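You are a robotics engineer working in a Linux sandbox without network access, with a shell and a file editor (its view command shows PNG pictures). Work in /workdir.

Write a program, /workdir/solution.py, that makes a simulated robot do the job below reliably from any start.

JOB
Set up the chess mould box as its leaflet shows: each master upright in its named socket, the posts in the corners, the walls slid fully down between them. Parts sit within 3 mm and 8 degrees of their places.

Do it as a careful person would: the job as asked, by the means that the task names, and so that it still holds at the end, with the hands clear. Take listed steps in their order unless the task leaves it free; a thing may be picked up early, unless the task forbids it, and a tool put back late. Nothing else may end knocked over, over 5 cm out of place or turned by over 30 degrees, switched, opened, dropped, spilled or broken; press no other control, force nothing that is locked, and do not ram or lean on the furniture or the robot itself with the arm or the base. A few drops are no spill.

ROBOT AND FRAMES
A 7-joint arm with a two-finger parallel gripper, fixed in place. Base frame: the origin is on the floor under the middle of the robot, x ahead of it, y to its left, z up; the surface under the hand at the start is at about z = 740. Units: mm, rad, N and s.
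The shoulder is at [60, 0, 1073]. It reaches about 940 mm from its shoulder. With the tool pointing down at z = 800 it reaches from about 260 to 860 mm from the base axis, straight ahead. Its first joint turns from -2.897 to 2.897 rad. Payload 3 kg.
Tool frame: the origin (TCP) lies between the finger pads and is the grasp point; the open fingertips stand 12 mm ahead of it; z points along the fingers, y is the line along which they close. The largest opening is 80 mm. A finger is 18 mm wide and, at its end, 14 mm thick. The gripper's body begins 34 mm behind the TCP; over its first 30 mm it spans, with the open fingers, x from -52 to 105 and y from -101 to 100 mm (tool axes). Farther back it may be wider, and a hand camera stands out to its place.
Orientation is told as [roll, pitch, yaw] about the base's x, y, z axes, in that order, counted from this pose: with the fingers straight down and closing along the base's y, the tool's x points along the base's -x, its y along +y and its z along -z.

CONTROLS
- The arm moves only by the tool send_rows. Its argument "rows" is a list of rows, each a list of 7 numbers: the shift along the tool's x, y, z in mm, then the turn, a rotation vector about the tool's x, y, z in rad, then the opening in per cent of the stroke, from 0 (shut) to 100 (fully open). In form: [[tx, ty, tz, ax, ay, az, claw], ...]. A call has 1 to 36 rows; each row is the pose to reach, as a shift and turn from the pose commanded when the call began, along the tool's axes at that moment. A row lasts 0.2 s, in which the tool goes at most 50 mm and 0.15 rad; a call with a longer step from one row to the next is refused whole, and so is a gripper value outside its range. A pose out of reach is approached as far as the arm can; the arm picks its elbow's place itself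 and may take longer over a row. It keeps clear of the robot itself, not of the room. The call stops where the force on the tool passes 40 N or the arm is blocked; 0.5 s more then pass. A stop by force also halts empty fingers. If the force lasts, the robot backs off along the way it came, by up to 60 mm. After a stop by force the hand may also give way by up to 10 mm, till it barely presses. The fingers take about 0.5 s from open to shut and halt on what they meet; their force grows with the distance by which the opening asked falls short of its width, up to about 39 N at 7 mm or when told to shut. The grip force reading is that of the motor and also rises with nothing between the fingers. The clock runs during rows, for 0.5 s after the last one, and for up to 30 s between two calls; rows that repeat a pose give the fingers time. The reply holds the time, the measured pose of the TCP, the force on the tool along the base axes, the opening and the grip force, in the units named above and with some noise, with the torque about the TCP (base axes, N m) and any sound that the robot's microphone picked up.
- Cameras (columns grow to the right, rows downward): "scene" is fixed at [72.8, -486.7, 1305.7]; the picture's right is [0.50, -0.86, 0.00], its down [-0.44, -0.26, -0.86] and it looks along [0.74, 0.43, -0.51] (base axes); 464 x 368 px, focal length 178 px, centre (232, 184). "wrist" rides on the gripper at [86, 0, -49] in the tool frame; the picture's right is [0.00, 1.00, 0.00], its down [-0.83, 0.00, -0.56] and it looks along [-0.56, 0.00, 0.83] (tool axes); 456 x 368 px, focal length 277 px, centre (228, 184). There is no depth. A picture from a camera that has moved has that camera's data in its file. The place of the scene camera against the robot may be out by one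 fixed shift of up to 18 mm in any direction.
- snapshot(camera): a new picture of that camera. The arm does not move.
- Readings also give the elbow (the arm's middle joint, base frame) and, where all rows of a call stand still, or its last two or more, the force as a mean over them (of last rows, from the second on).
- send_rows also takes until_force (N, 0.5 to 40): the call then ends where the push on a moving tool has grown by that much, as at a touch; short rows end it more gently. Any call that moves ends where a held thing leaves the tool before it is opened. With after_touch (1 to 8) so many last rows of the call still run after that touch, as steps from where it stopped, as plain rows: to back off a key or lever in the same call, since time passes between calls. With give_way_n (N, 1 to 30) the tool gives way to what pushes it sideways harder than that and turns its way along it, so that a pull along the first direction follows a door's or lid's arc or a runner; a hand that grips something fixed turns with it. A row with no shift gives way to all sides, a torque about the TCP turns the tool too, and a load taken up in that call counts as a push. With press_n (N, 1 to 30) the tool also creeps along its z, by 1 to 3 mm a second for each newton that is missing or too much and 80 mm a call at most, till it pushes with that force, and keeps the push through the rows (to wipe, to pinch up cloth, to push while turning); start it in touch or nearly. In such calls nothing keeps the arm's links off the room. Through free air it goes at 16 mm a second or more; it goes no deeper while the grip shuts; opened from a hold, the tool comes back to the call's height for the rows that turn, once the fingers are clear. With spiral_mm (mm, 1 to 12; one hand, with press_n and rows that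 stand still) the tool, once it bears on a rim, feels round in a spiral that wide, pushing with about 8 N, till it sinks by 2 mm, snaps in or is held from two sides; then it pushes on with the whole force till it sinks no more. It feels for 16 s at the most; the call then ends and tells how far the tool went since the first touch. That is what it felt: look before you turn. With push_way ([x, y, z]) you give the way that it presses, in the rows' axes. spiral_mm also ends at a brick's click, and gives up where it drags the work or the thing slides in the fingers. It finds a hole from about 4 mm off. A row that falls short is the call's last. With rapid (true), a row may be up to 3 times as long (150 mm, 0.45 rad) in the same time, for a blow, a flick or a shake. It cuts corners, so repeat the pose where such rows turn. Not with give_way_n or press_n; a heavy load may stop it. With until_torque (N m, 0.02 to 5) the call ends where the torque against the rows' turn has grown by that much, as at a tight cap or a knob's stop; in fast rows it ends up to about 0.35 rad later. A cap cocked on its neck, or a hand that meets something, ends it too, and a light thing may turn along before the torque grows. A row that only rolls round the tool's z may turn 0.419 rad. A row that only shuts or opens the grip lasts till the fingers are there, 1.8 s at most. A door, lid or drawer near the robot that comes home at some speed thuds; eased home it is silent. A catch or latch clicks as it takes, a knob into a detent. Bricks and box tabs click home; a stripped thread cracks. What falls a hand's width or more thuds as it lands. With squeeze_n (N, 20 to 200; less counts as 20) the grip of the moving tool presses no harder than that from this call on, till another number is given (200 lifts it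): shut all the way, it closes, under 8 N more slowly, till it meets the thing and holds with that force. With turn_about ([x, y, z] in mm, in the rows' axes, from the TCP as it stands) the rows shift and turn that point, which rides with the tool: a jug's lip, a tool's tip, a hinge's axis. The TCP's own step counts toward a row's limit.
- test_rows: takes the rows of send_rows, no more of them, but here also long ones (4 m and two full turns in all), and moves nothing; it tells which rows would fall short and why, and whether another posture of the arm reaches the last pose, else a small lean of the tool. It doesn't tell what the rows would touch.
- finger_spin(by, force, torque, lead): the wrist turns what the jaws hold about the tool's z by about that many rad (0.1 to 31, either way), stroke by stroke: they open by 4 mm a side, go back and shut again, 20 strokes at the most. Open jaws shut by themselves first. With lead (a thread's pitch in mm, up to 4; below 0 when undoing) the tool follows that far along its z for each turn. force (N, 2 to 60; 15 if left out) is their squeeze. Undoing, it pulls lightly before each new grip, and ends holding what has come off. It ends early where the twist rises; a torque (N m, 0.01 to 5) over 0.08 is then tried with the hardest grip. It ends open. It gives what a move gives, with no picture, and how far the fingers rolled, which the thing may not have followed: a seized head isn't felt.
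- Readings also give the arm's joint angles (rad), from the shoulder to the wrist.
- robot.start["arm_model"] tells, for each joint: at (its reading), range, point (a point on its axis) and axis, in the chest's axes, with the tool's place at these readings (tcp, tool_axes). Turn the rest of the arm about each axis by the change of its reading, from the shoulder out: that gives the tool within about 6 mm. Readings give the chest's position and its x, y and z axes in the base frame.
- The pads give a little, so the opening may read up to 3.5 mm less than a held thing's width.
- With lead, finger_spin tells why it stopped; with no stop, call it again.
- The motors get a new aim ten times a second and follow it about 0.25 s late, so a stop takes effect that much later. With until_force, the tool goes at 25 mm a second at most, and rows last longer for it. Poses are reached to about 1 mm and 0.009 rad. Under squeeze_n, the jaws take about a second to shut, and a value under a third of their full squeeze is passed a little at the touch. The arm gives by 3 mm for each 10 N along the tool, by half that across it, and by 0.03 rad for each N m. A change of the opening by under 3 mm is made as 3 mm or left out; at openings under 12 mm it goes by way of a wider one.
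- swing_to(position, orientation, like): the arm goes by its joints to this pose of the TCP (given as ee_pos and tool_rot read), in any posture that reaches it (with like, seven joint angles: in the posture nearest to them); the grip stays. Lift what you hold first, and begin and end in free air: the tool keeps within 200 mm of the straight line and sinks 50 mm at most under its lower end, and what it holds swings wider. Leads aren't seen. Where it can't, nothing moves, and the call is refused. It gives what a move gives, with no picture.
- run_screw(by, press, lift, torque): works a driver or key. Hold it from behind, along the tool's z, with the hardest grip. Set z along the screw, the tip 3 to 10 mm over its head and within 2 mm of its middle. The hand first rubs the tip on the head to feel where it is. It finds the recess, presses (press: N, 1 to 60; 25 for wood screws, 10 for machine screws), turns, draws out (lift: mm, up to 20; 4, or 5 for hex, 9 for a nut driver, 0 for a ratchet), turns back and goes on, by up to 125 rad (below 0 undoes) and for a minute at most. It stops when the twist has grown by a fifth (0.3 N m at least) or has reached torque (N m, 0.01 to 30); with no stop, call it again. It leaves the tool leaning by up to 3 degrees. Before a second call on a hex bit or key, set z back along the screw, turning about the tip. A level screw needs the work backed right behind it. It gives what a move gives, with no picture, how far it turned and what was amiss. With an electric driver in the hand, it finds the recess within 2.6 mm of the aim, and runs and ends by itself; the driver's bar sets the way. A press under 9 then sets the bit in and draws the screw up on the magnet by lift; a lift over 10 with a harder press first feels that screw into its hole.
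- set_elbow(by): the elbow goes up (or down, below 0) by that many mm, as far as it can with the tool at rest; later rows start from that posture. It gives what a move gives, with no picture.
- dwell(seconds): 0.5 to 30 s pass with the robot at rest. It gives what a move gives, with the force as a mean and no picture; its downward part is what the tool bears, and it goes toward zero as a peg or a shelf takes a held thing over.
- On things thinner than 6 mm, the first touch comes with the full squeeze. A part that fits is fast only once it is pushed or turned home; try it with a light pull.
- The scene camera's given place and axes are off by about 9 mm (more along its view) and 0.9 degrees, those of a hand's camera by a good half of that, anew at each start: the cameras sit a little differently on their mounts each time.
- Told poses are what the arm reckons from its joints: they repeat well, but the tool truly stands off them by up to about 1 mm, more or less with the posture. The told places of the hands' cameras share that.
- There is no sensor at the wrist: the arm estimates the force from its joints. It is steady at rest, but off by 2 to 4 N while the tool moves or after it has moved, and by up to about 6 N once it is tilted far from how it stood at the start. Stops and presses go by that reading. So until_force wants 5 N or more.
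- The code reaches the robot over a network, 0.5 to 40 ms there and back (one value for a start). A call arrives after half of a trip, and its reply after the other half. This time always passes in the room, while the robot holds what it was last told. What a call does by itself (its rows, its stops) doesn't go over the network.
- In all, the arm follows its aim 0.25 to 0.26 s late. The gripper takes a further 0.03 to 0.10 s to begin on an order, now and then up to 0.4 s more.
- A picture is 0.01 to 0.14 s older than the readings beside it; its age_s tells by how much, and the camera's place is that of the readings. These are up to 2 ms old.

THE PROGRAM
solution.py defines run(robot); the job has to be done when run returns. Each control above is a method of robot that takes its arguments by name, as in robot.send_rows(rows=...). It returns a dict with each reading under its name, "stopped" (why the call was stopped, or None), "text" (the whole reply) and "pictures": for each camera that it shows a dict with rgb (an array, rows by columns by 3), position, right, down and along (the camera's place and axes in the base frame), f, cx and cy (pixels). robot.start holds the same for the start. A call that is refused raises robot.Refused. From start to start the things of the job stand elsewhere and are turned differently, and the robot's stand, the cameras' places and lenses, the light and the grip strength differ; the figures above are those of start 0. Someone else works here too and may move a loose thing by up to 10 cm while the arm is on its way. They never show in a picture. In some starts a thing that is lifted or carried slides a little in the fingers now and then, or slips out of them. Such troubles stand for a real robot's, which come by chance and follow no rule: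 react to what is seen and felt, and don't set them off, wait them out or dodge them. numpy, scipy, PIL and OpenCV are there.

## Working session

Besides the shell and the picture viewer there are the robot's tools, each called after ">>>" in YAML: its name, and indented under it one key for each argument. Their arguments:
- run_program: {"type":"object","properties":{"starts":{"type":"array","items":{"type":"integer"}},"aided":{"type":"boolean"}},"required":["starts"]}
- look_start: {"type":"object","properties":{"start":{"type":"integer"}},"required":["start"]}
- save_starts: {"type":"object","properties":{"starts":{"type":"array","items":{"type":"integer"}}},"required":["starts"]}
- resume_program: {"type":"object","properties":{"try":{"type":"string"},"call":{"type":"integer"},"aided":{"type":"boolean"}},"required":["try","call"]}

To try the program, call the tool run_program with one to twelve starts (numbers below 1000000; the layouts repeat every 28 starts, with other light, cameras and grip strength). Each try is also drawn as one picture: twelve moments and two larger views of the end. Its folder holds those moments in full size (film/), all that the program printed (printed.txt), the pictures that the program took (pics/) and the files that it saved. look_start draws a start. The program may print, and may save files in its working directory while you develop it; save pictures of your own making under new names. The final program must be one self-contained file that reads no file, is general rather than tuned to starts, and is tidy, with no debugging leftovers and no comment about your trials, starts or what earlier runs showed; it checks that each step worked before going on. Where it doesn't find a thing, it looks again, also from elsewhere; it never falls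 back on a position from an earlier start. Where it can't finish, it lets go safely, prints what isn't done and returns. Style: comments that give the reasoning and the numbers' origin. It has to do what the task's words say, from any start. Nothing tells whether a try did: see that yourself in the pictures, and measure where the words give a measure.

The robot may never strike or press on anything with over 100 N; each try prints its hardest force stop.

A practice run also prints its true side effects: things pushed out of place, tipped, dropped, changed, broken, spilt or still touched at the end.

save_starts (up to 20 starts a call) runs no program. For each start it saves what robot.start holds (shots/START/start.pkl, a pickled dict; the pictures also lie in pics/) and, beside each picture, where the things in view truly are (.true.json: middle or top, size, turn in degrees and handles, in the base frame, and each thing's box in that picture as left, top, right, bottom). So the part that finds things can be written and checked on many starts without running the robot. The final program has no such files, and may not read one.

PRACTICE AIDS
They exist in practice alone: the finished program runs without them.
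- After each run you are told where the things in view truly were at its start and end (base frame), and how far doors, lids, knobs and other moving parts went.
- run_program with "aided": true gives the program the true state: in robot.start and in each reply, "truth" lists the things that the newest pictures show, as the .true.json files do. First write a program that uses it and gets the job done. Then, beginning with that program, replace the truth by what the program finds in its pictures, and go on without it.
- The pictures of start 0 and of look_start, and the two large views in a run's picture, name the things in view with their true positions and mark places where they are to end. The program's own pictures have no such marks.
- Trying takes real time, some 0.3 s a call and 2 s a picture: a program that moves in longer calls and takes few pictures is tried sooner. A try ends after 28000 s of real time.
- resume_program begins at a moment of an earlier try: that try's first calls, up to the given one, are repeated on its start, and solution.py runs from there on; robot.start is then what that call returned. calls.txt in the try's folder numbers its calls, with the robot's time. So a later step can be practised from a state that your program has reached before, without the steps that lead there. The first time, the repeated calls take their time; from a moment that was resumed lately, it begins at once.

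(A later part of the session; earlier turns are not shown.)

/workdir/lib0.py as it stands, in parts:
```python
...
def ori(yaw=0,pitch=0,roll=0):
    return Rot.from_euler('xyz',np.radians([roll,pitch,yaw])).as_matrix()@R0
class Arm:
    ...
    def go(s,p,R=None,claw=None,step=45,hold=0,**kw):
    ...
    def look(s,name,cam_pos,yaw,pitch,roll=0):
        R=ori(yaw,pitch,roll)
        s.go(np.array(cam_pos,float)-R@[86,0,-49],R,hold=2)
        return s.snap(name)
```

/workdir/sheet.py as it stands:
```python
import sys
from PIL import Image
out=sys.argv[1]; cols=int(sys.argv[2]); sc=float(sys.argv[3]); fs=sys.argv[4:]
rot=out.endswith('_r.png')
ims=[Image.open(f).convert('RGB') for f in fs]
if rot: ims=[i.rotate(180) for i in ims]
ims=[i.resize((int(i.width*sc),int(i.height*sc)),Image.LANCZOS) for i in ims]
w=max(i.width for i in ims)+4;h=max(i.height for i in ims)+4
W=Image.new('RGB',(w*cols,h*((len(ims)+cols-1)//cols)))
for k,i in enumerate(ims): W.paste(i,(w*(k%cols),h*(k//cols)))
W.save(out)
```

View /workdir/v/a_r.png

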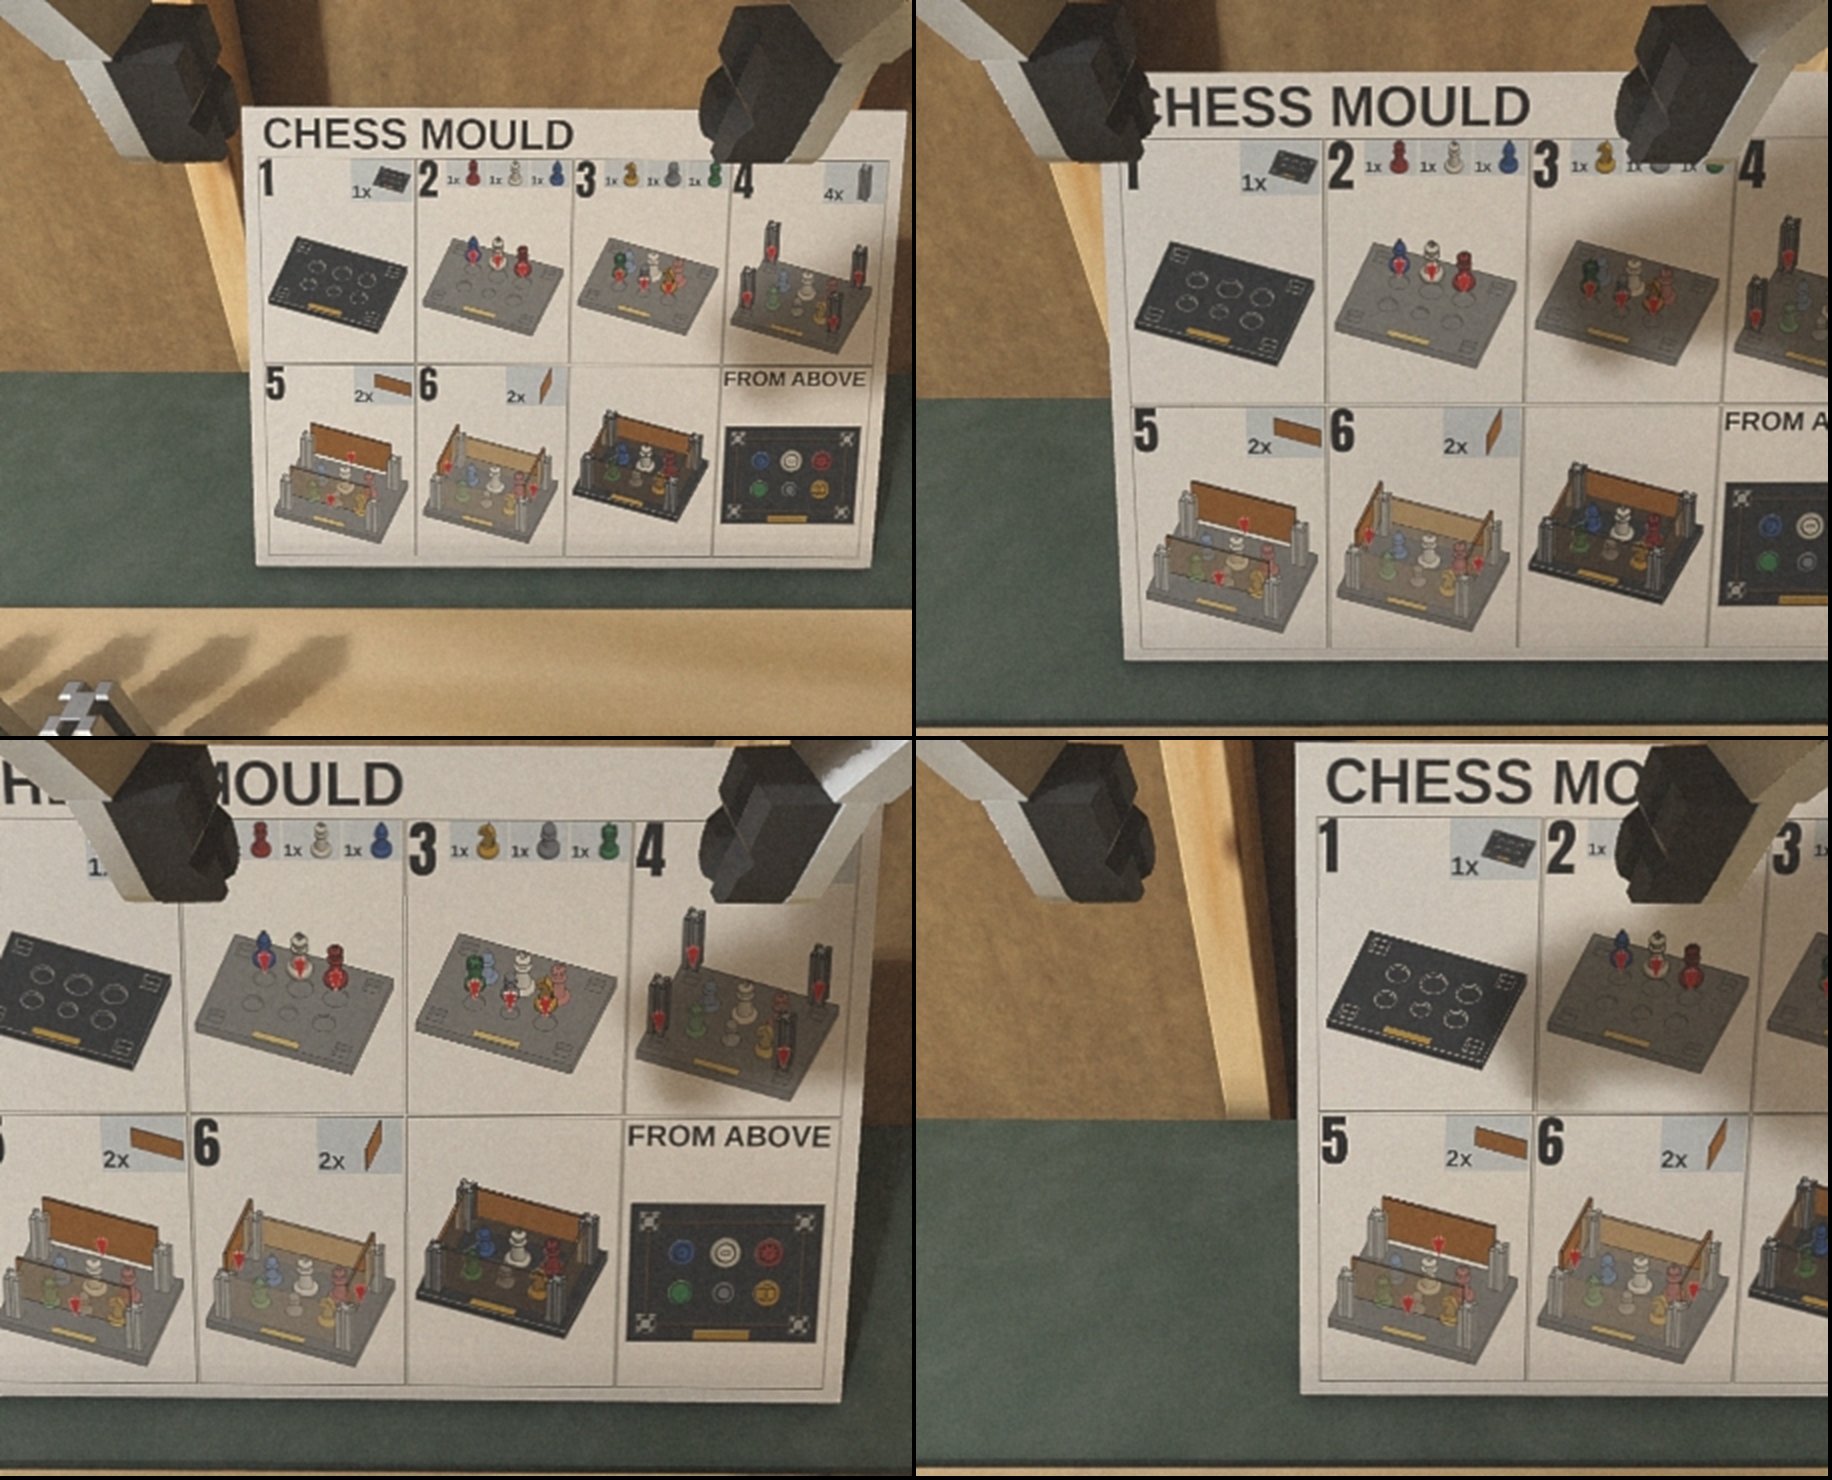

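View /workdir/v/b_r.png

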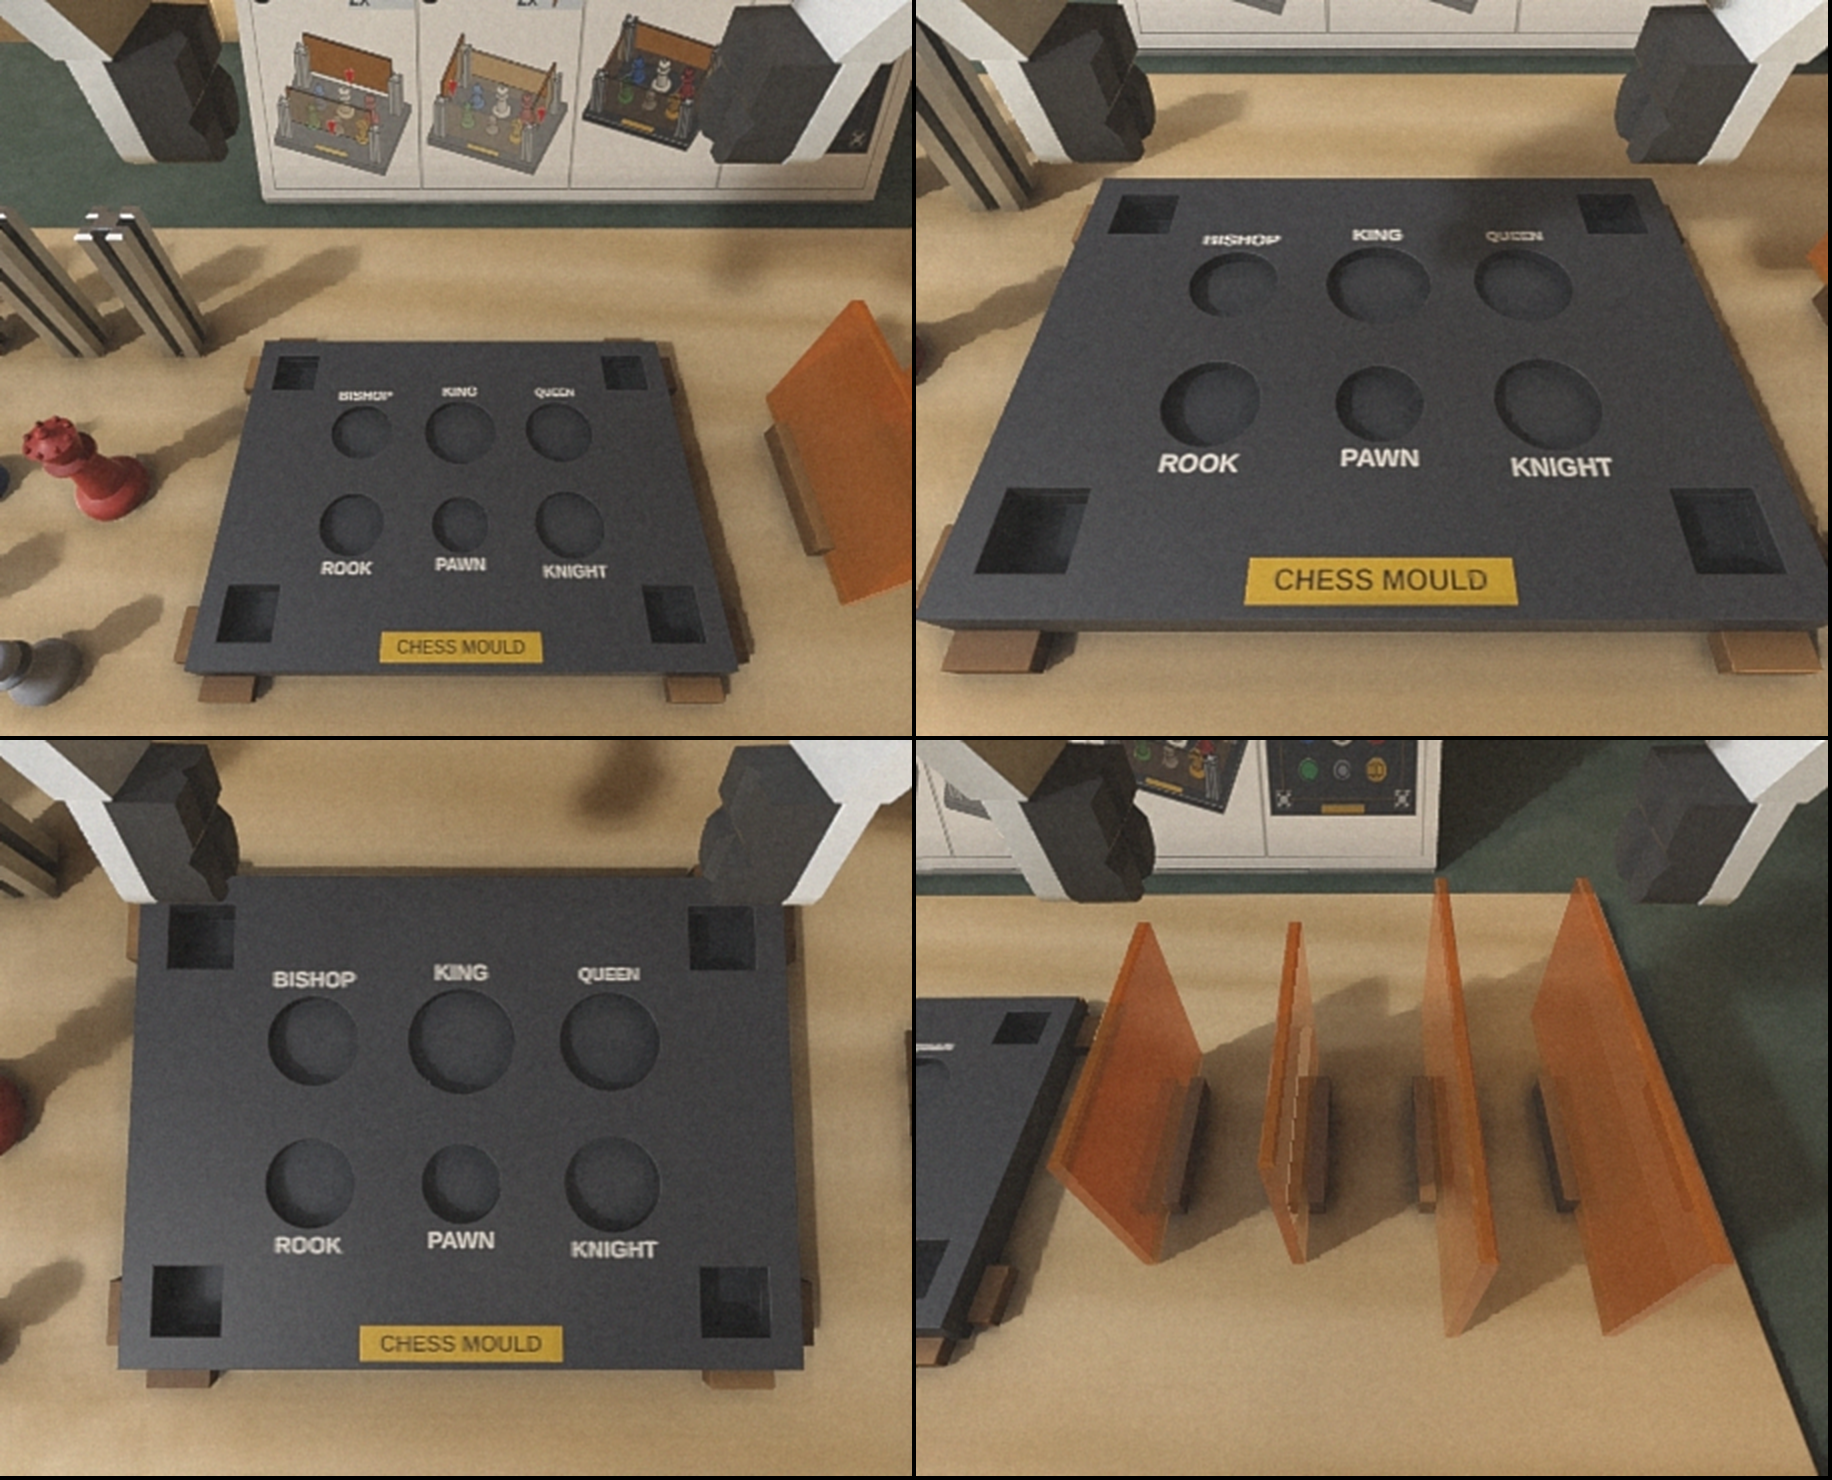

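View /workdir/v/c_r.png

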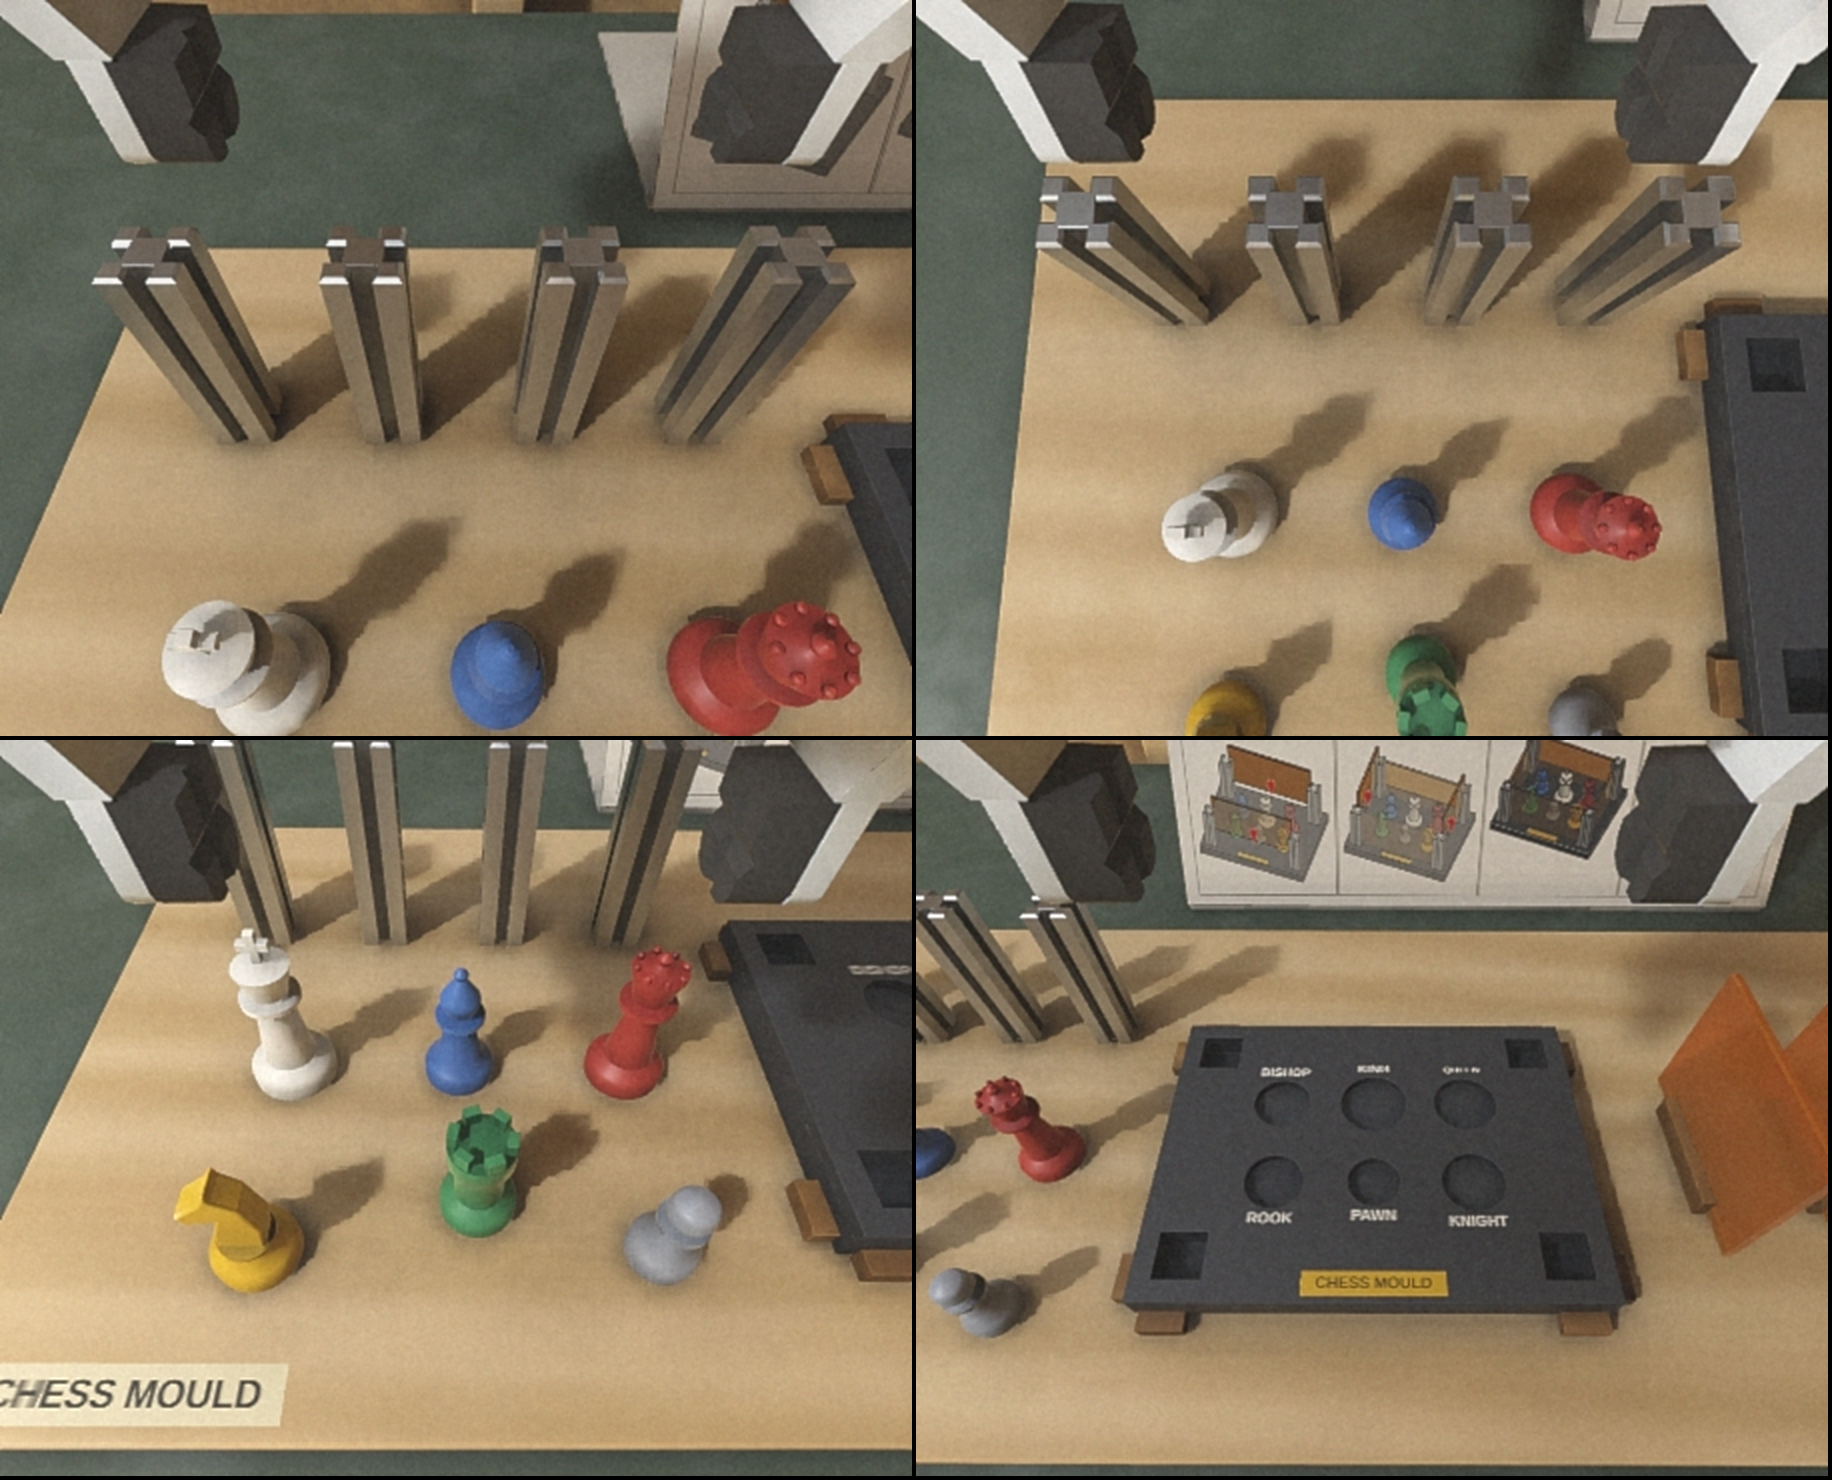

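View /workdir/runs/004_start0/film.png

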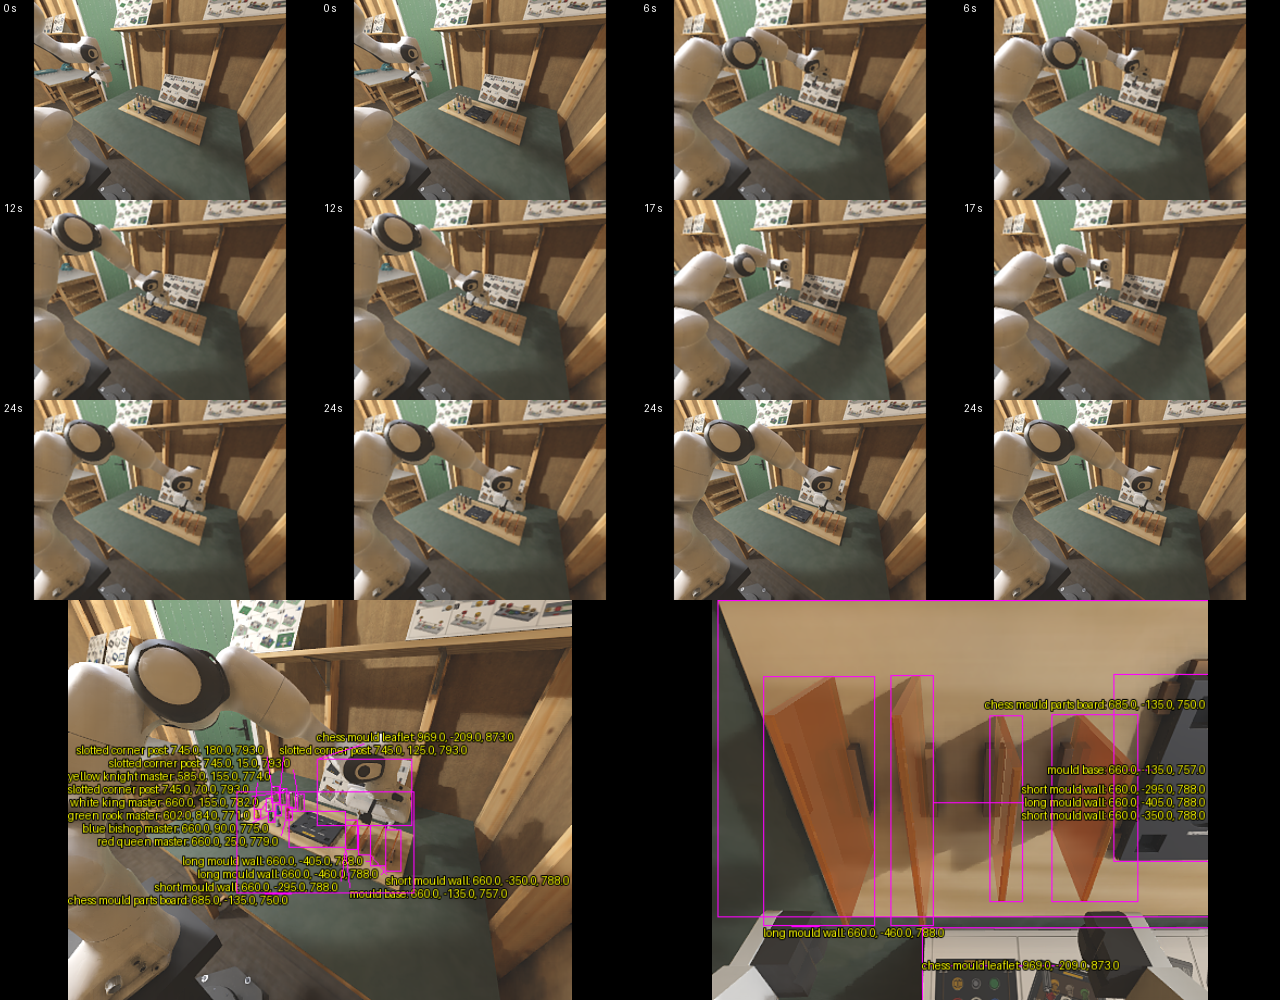

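```bash
cd /workdir && python3 -c "
import pickle
d=pickle.load(open('runs/004_start0/leaf3.pkl','rb'))
for t in d['truth']: print(t)
d=pickle.load(open('runs/004_start0/base2.pkl','rb'))
for t in d['truth']: print(t)
"; cat runs/004_start0/calls.txt | head; cat runs/004_start0/printed.txt | head -5
```

```text
{'name': 'blue bishop master', 'centre': [660.0, 90.0, 775.0], 'size': [27.0, 27.0, 53.0], 'yaw': -90.0, 'tilt': 0, 'foot_top_z': [749.0, 802.0]}
{'name': 'white king master', 'centre': [660.0, 155.0, 782.0], 'size': [32.0, 32.0, 67.0], 'yaw': -90.0, 'tilt': 0, 'foot_top_z': [749.0, 816.0]}
{'name': 'red queen master', 'centre': [660.0, 25.0, 779.0], 'size': [30.0, 30.0, 60.0], 'yaw': -90.0, 'tilt': 0, 'foot_top_z': [749.0, 809.0]}
{'name': 'green rook master', 'centre': [602.0, 84.0, 771.0], 'size': [26.0, 26.0, 45.0], 'yaw': 21.0, 'tilt': 0, 'foot_top_z': [749.0, 794.0]}
{'name': 'yellow knight master', 'centre': [585.0, 155.0, 774.0], 'size': [28.0, 28.0, 50.0], 'yaw': -90.0, 'tilt': 0, 'foot_top_z': [749.0, 799.0]}
{'name': 'slotted corner post', 'centre': [745.0, 15.0, 793.0], 'size': [20.0, 20.0, 88.0], 'yaw': -90.0, 'tilt': 0, 'foot_top_z': [749.0, 837.0]}
{'name': 'slotted corner post', 'centre': [745.0, 70.0, 793.0], 'size': [20.0, 20.0, 88.0], 'yaw': -90.0, 'tilt': 0, 'foot_top_z': [749.0, 837.0]}
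{'name': 'slotted corner post', 'centre': [745.0, 125.0, 793.0], 'size': [20.0, 20.0, 88.0], 'yaw': -90.0, 'tilt': 0, 'foot_top_z': [749.0, 837.0]}
{'name': 'slotted corner post', 'centre': [745.0, 180.0, 793.0], 'size': [20.0, 20.0, 88.0], 'yaw': -90.0, 'tilt': 0, 'foot_top_z': [749.0, 837.0]}
{'name': 'long mould wall', 'centre': [660.0, -460.0, 788.0], 'size': [153.0, 5.0, 78.0], 'yaw': 0.0, 'tilt': 0, 'foot_top_z': [749.0, 827.0]}
{'name': 'long mould wall', 'centre': [660.0, -405.0, 788.0], 'size': [153.0, 5.0, 78.0], 'yaw': 0.0, 'tilt': 0, 'foot_top_z': [749.0, 827.0]}
{'name': 'short mould wall', 'centre': [660.0, -350.0, 788.0], 'size': [101.0, 5.0, 78.0], 'yaw': 0.0, 'tilt': 0, 'foot_top_z': [749.0, 827.0]}
{'name': 'short mould wall', 'centre': [660.0, -295.0, 788.0], 'size': [101.0, 5.0, 78.0], 'yaw': 0.0, 'tilt': 0, 'foot_top_z': [749.0, 827.0]}
{'name': 'chess mould leaflet', 'centre': [969.0, -209.0, 873.0], 'size': [420.0, 193.0, 265.0], 'yaw': -90.0, 'tilt': 0, 'foot_top_z': [740.0, 1005.0]}
{'name': 'chess mould parts board', 'centre': [685.0, -135.0, 750.0], 'size': [760.0, 310.0, 21.0], 'yaw': -90.0, 'tilt': 0, 'foot_top_z': [740.0, 761.0]}
{'name': 'mould base', 'centre': [660.0, -135.0, 757.0], 'size': [204.0, 152.0, 16.0], 'yaw': -90.0, 'tilt': 0, 'foot_top_z': [749.0, 765.0]}
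{'name': 'blue bishop master', 'centre': [660.0, 90.0, 775.0], 'size': [27.0, 27.0, 53.0], 'yaw': -90.0, 'tilt': 0, 'foot_top_z': [749.0, 802.0]}
{'name': 'white king master', 'centre': [660.0, 155.0, 782.0], 'size': [32.0, 32.0, 67.0], 'yaw': -90.0, 'tilt': 0, 'foot_top_z': [749.0, 816.0]}
{'name': 'red queen master', 'centre': [660.0, 25.0, 779.0], 'size': [30.0, 30.0, 60.0], 'yaw': -90.0, 'tilt': 0, 'foot_top_z': [749.0, 809.0]}
{'name': 'green rook master', 'centre': [602.0, 84.0, 771.0], 'size': [26.0, 26.0, 45.0], 'yaw': 21.0, 'tilt': 0, 'foot_top_z': [749.0, 794.0]}
{'name': 'yellow knight master', 'centre': [585.0, 155.0, 774.0], 'size': [28.0, 28.0, 50.0], 'yaw': -90.0, 'tilt': 0, 'foot_top_z': [749.0, 799.0]}
{'name': 'slotted corner post', 'centre': [745.0, 15.0, 793.0], 'size': [20.0, 20.0, 88.0], 'yaw': -90.0, 'tilt': 0, 'foot_top_z': [749.0, 837.0]}
{'name': 'slotted corner post', 'centre': [745.0, 70.0, 793.0], 'size': [20.0, 20.0, 88.0], 'yaw': -90.0, 'tilt': 0, 'foot_top_z': [749.0, 837.0]}
{'name': 'slotted corner post', 'centre': [745.0, 125.0, 793.0], 'size': [20.0, 20.0, 88.0], 'yaw': -90.0, 'tilt': 0, 'foot_top_z': [749.0, 837.0]}
{'name': 'slotted corner post', 'centre': [745.0, 180.0, 793.0], 'size': [20.0, 20.0, 88.0], 'yaw': -90.0, 'tilt': 0, 'foot_top_z': [749.0, 837.0]}
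{'name': 'long mould wall', 'centre': [660.0, -460.0, 788.0], 'size': [153.0, 5.0, 78.0], 'yaw': 0.0, 'tilt': 0, 'foot_top_z': [749.0, 827.0]}
{'name': 'long mould wall', 'centre': [660.0, -405.0, 788.0], 'size': [153.0, 5.0, 78.0], 'yaw': 0.0, 'tilt': 0, 'foot_top_z': [749.0, 827.0]}
{'name': 'short mould wall', 'centre': [660.0, -350.0, 788.0], 'size': [101.0, 5.0, 78.0], 'yaw': 0.0, 'tilt': 0, 'foot_top_z': [749.0, 827.0]}
{'name': 'short mould wall', 'centre': [660.0, -295.0, 788.0], 'size': [101.0, 5.0, 78.0], 'yaw': 0.0, 'tilt': 0, 'foot_top_z': [749.0, 827.0]}
{'name': 'mould base', 'centre': [660.0, -135.0, 757.0], 'size': [204.0, 152.0, 16.0], 'yaw': -90.0, 'tilt': 0, 'foot_top_z': [749.0, 765.0]}
{'name': 'chess mould parts board', 'centre': [685.0, -135.0, 750.0], 'size': [760.0, 310.0, 21.0], 'yaw': -90.0, 'tilt': 0, 'foot_top_z': [740.0, 761.0]}
{'name': 'chess mould leaflet', 'centre': [969.0, -209.0, 873.0], 'size': [420.0, 193.0, 265.0], 'yaw': -90.0, 'tilt': 0, 'foot_top_z': [740.0, 1005.0]}
1 2.9 s send_rows
2 2.9 s snapshot
3 4.3 s send_rows
4 4.3 s snapshot
5 6.0 s send_rows
6 6.0 s snapshot
7 8.0 s send_rows
8 8.0 s snapshot
9 10.0 s send_rows
10 10.0 s snapshot
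go [ 737.6 -135.  1063.4] -> [737.3, -135.7, 1063.1] [-0.004, -0.347, 0.0] F [0.6, 1.2, -1.6] op 79.9 0.0 None [] 1.15
snap leaf1 0.36 [ 639.3 -135.7 1079.9] 0.083
time_s: 2.9
ee_pos: [737.3, -135.7, 1063.1]
tool_rot: [-0.004, -0.347, 0.0]
```

```bash
cd /workdir && cat lib0.py > solution.py; cat >> solution.py <<'E'
def run(robot):
    a=Arm(robot)
    a.go([640,-135,900],ori(0),hold=2)
    # small step response
    for d in [(0,0,0),(0,0,0),(.2,0,0),(.2,0,0),(.2,0,0),(.2,0,0),(.5,0,0),(.5,0,0),(-.5,0,0),(-.5,0,0),(-.5,0,0),(0,.5,0),(0,.5,0),(0,-.5,0),(0,-.5,0),(0,0,.5),(0,0,.5),(0,0,-.5),(0,0,-.5),(0,0,20),(0,0,-20),(0,0,20),(0,0,-20),(20,0,0),(-20,0,0),(0,20,0),(0,-20,0)]:
        r=robot.send_rows(rows=[[*d,0,0,0,100]])
        print(d,r['ee_pos'],r['tool_rot'],r['contact_force'],r['time_s'])
    for w in [(.003,0,0),(.003,0,0),(-.003,0,0),(-.003,0,0),(0,.003,0),(0,-.003,0),(0,0,.003),(0,0,-.003)]:
        r=robot.send_rows(rows=[[0,0,0,*w,100]])
        print(w,r['ee_pos'],r['tool_rot'],r['contact_force'],r['time_s'])
    r=robot.dwell(seconds=2); print(r['ee_pos'],r['tool_rot'],r['contact_force'])
    a.last=r
    B=np.array([660,-135,765.])
    k=0
    for yaw,pitch,dist in [(0,0,200),(0,30,200),(0,15,280),(45,10,210),(90,0,210),(90,30,230),(45,10,260),(-45,10,210),(-90,0,210),(-90,30,230),(-45,20,260),(0,-10,200),(0,25,150)]:
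        R=ori(yaw,pitch); al=R@[-.56,0,.83]; dn=R@[-.83,0,-.56]
        a.look(f'cal{k:02d}',B-al*dist+dn*dist*.1,yaw,pitch); k+=1
    a.go([600,-135,950],ori(0))
    a.look('leafz',[790,-345,940],0,-25)
    a.look('leafy',[790,-250,940],0,-25)
    a.go([700,-250,960],ori(0))
    a.go([520,0,950],ori(0))
    for i,y in enumerate([25,90,155]):
        a.look(f'side{i}',[480,y,815],0,-40)
    for i,y in enumerate([155,90,25]):
        a.look(f'sideb{i}',[560,y,850],0,-22)
    a.go([660,90,930],ori(0))
    a.look('ptop0',[720,125,930],0,25)
    a.look('ptop1',[680,125,910],0,0)
E
```

```text
(no output)
```

>>> run_program:
  starts: [0]
  aided: true

```text
start 0: the program ran to its end; ended at 84 s after 87 calls; force stops 0; side effects: none; picture: runs/005_start0/film.png
truly, at the start (base frame, mm): blue bishop master middle [660.0, 90.0, 775.0], turned -90.0 degrees; white king master middle [660.0, 155.0, 782.0], turned -90.0 degrees; red queen master middle [660.0, 25.0, 779.0], turned -90.0 degrees; green rook master middle [602.0, 84.0, 771.0], turned 21.0 degrees; grey pawn master middle [585.0, 25.0, 768.0], turned -90.0 degrees; yellow knight master middle [585.0, 155.0, 774.0], turned -90.0 degrees; slotted corner post middle [745.0, 15.0, 793.0], turned -90.0 degrees; slotted corner post middle [745.0, 70.0, 793.0], turned -90.0 degrees; slotted corner post middle [745.0, 125.0, 793.0], turned -90.0 degrees; slotted corner post middle [745.0, 180.0, 793.0], turned -90.0 degrees; long mould wall middle [660.0, -460.0, 788.0], turned 0.0 degrees; long mould wall middle [660.0, -405.0, 788.0], turned 0.0 degrees; short mould wall middle [660.0, -350.0, 788.0], turned 0.0 degrees; short mould wall middle [660.0, -295.0, 788.0], turned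 0.0 degrees
truly, at the end (base frame, mm): blue bishop master middle [660.0, 90.0, 775.0], turned -90.0 degrees; red queen master middle [660.0, 25.0, 779.0], turned -90.0 degrees; green rook master middle [602.0, 84.0, 771.0], turned 21.0 degrees; slotted corner post middle [745.0, 15.0, 793.0], turned -90.0 degrees; slotted corner post middle [745.0, 70.0, 793.0], turned -90.0 degrees; slotted corner post middle [745.0, 125.0, 793.0], turned -90.0 degrees; slotted corner post middle [745.0, 180.0, 793.0], turned -90.0 degrees; long mould wall middle [660.0, -460.0, 788.0], turned 0.0 degrees; long mould wall middle [660.0, -405.0, 788.0], turned 0.0 degrees; short mould wall middle [660.0, -350.0, 788.0], turned 0.0 degrees; short mould wall middle [660.0, -295.0, 788.0], turned 0.0 degrees; mould base middle [660.0, -135.0, 757.0], turned -90.0 degrees; chess mould parts board middle [685.0, -135.0, 750.0], turned -90.0 degrees; chess mould leaflet middle [969.0, -209.0, 873.0], turned -90.0 degrees
093
go [ 678.6 -153.6  948.4] -> [678.8, -153.2, 948.6] [0.003, 0.349, -0.786] F [-0.3, -0.9, -0.1] op 79.9 0.0 None [] 0.84
snap cal10 0.31 [ 633.  -108.  1024.4] 0.097
go [ 628.5 -135.   889.6] -> [627.5, -135.4, 890.1] [-0.005, -0.173, 0.0] F [2.3, 0.0, 0.7] op 79.9 0.0 None [] 0.9
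snap cal11 0.37 [ 534.  -135.2  923.7] 0.077
go [ 708.6 -135.   834.9] -> [709.0, -134.4, 833.9] [0.009, 0.438, 0.007] F [-1.0, -0.3, 0.1] op 79.9 0.2 None [] 0.78
snap cal12 0.31 [ 651.5 -135.2  914.8] 0.082
go [ 600 -135  950] -> [599.6, -134.1, 949.8] [-0.002, -0.007, -0.002] F [-0.5, 0.1, -0.5] op 79.9 0.1 None [] 0.63
go [ 888.7 -345.   931.9] -> [870.4, -331.8, 931.9] [0.0, -0.403, 0.0] F [1.7, 1.0, -1.5] op 79.9 0.1 None [] 1.28
snap leafz 0.38 [ 771.6 -332.   943.4] 0.084
go [ 888.7 -250.   931.9] -> [888.5, -250.1, 931.9] [0.0, -0.436, -0.002] F [1.4, 0.2, -1.1] op 79.9 0.0 None [] 0.68
snap leafy 0.3 [ 789.7 -250.   940.4] 0.093
go [ 700 -250  960] -> [699.6, -250.6, 960.0] [0.002, -0.007, 0.004] F [0.3, 0.7, 0.5] op 79.9 0.2 None [] 0.73
go [520   0 950] -> [520.9, 0.2, 950.0] [-0.002, 0.002, 0.003] F [0.1, -0.5, -0.3] op 79.9 0.3 None [] 0.89
go [577.4  25.  832.7] -> [577.0, 25.1, 832.4] [-0.002, -0.695, -0.005] F [0.7, 1.6, -0.9] op 79.9 0.1 None [] 1.85
snap side0 0.42 [479.   25.5 815.3] 0.084
go [577.4  90.  832.7] -> [577.4, 89.8, 832.0] [0.0, -0.696, 0.003] F [0.2, 0.6, -1.4] op 79.9 0.1 None [] 0.6
snap side1 0.37 [479.8  89.4 815.2] 0.09
go [577.4 155.  832.7] -> [577.7, 155.5, 834.0] [0.003, -0.703, -0.003] F [1.6, 0.8, -0.4] op 79.9 0.1 None [] 0.59
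snap side2 0.3 [480.1 155.6 815.9] 0.087
go [658.1 155.  836.8] -> [657.8, 154.3, 836.2] [0.0, -0.379, 0.004] F [0.4, 2.9, -0.4] op 79.9 0.1 None [] 0.62
snap sideb0 0.29 [559.4 153.6 850.4] 0.092
go [658.1  90.  836.8] -> [658.4, 90.0, 836.8] [0.0, -0.381, -0.004] F [0.8, 1.4, -0.1] op 79.9 0.1 None [] 0.49
snap sideb1 0.29 [560.   90.5 850.8] 0.075
go [658.1  25.  836.8] -> [657.6, 24.9, 837.1] [-0.005, -0.393, 0.0] F [1.6, 0.4, -0.3] op 79.9 0.1 None [] 0.49
snap sideb2 0.32 [558.9  25.  849.7] 0.071
go [660  90 930] -> [660.2, 90.0, 930.3] [0.003, 0.0, 0.0] F [-1.4, -0.4, -1.2] op 79.9 0.1 None [] 0.54
go [777.2 125.  849.2] -> [762.5, 120.6, 858.4] [0.0, 0.384, 0.003] F [-0.1, -0.4, 0.0] op 79.9 0.1 None [] 0.71
snap ptop0 0.35 [700.7 120.5 936.5] 0.094
go [766. 125. 861.] -> [765.4, 125.0, 861.5] [0.0, 0.003, -0.002] F [-0.3, 0.0, -0.1] op 79.9 0.1 None [] 0.64
snap ptop1 0.3 [679.2 125.1 910.8] 0.089
```

```bash
cd /workdir && D=runs/005_start0; sed -n 1,38p $D/printed.txt; python3 sheet.py v/a_r.png 3 1.4 $D/side[0-2].png $D/sideb[0-2].png; python3 sheet.py v/b_r.png 2 1.8 $D/leaf[yz].png $D/ptop[01].png
```

```text
go [ 640 -135  900] -> [639.9, -135.0, 899.4] [0.0, 0.002, 0.002] F [-0.5, 1.4, -1.2] op 79.9 0.1 None [] 1.24
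(0, 0, 0) [639.8, -134.7, 899.5] [0.0, 0.0, 0.002] [-0.4, 1.4, -1.2] 3.6
(0, 0, 0) [639.9, -134.7, 899.5] [0.0, 0.0, 0.002] [-0.5, 1.3, -1.0] 4.3
(0.2, 0, 0) [639.8, -134.7, 899.5] [0.0, 0.0, 0.002] [-0.5, 1.3, -1.2] 5.1
(0.2, 0, 0) [638.9, -135.4, 899.4] [0.0, 0.0, 0.002] [-0.1, 1.1, -1.9] 5.8
(0.2, 0, 0) [638.9, -135.4, 899.4] [0.0, 0.0, 0.002] [-0.3, 0.8, -1.7] 6.5
(0.2, 0, 0) [638.9, -135.4, 899.4] [0.0, 0.0, 0.002] [-0.3, 1.1, -1.8] 7.2
(0.5, 0, 0) [638.9, -135.4, 899.4] [0.0, 0.0, 0.002] [-0.3, 1.0, -1.8] 7.9
(0.5, 0, 0) [637.3, -134.9, 899.6] [0.0, 0.0, 0.002] [1.0, 1.0, -1.3] 8.6
(-0.5, 0, 0) [637.3, -134.9, 899.6] [0.0, 0.0, 0.002] [1.0, 1.0, -1.4] 9.4
(-0.5, 0, 0) [638.9, -135.2, 899.5] [0.0, 0.0, 0.002] [-1.1, 1.4, -0.9] 10.1
(-0.5, 0, 0) [638.9, -135.2, 899.5] [0.0, 0.0, 0.002] [-1.2, 1.3, -0.8] 10.8
(0, 0.5, 0) [638.9, -135.2, 899.5] [0.0, 0.0, 0.002] [-1.1, 1.2, -0.8] 11.5
(0, 0.5, 0) [639.4, -133.8, 899.3] [0.0, 0.0, 0.002] [-0.7, 0.7, -0.5] 12.2
(0, -0.5, 0) [639.9, -134.8, 899.6] [0.0, 0.0, 0.002] [0.0, 1.6, 0.2] 12.9
(0, -0.5, 0) [639.0, -135.3, 899.6] [0.0, 0.0, 0.002] [-0.1, 1.4, -0.1] 13.7
(0, 0, 0.5) [639.0, -135.3, 899.6] [0.0, 0.0, 0.002] [-0.2, 1.4, 0.2] 14.4
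(0, 0, 0.5) [639.0, -135.2, 898.5] [0.0, 0.0, 0.002] [0.5, 0.8, 0.9] 15.1
(0, 0, -0.5) [639.1, -135.3, 899.5] [0.0, 0.0, 0.002] [0.5, 0.6, 0.4] 15.8
(0, 0, -0.5) [639.1, -135.3, 899.5] [0.0, 0.0, 0.002] [0.6, 0.8, 0.6] 16.5
(0, 0, 20) [639.7, -135.2, 880.4] [0.0, 0.0, 0.002] [1.3, 0.7, -0.2] 17.2
(0, 0, -20) [639.3, -135.4, 900.0] [0.0, 0.0, 0.002] [0.2, 0.3, -1.2] 17.9
(0, 0, 20) [639.5, -135.3, 880.1] [0.0, 0.0, 0.002] [0.5, 0.7, 0.5] 18.7
(0, 0, -20) [639.4, -135.3, 899.2] [0.0, 0.0, 0.002] [2.2, 0.7, -1.7] 19.4
(20, 0, 0) [619.9, -135.1, 899.7] [0.0, 0.0, 0.002] [1.2, 0.5, -0.2] 20.1
(-20, 0, 0) [639.7, -134.6, 899.8] [0.0, 0.002, 0.002] [-1.3, 1.6, -0.2] 20.8
(0, 20, 0) [639.6, -115.2, 899.6] [-0.002, 0.002, 0.002] [-0.2, -0.4, 0.2] 21.7
(0, -20, 0) [639.4, -134.5, 899.9] [0.0, 0.0, 0.002] [0.2, 1.9, -0.3] 22.4
(0.003, 0, 0) [639.3, -134.5, 899.8] [0.0, 0.0, 0.002] [-0.2, 1.9, -0.7] 23.1
(0.003, 0, 0) [639.3, -134.5, 899.8] [0.0, 0.0, 0.002] [-0.1, 2.0, -0.8] 23.8
(-0.003, 0, 0) [639.3, -134.5, 899.8] [0.0, 0.0, 0.002] [0.0, 1.8, -0.6] 24.5
(-0.003, 0, 0) [639.3, -134.5, 899.8] [0.0, 0.0, 0.002] [0.0, 1.8, -0.7] 25.3
(0, 0.003, 0) [639.3, -134.5, 899.8] [0.0, 0.0, 0.002] [0.1, 1.9, -0.7] 26.0
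(0, -0.003, 0) [639.3, -134.5, 899.8] [0.0, 0.0, 0.002] [-0.1, 1.8, -0.9] 26.7
(0, 0, 0.003) [639.8, -135.5, 900.1] [0.0, 0.0, -0.007] [-0.6, 1.4, -0.1] 27.4
(0, 0, -0.003) [639.8, -135.4, 900.0] [0.0, 0.002, 0.002] [0.2, 1.3, 0.1] 28.1
[639.8, -135.5, 900.1] [0.0, 0.0, 0.002] [0.2, 1.2, -0.1]
go [ 650.6 -135.   893.2] -> [650.2, -134.8, 892.6] [0.0, 0.002, 0.002] F [-2.0, 1.3, 0.3] op 79.9 0.0 None [] 0.54
```

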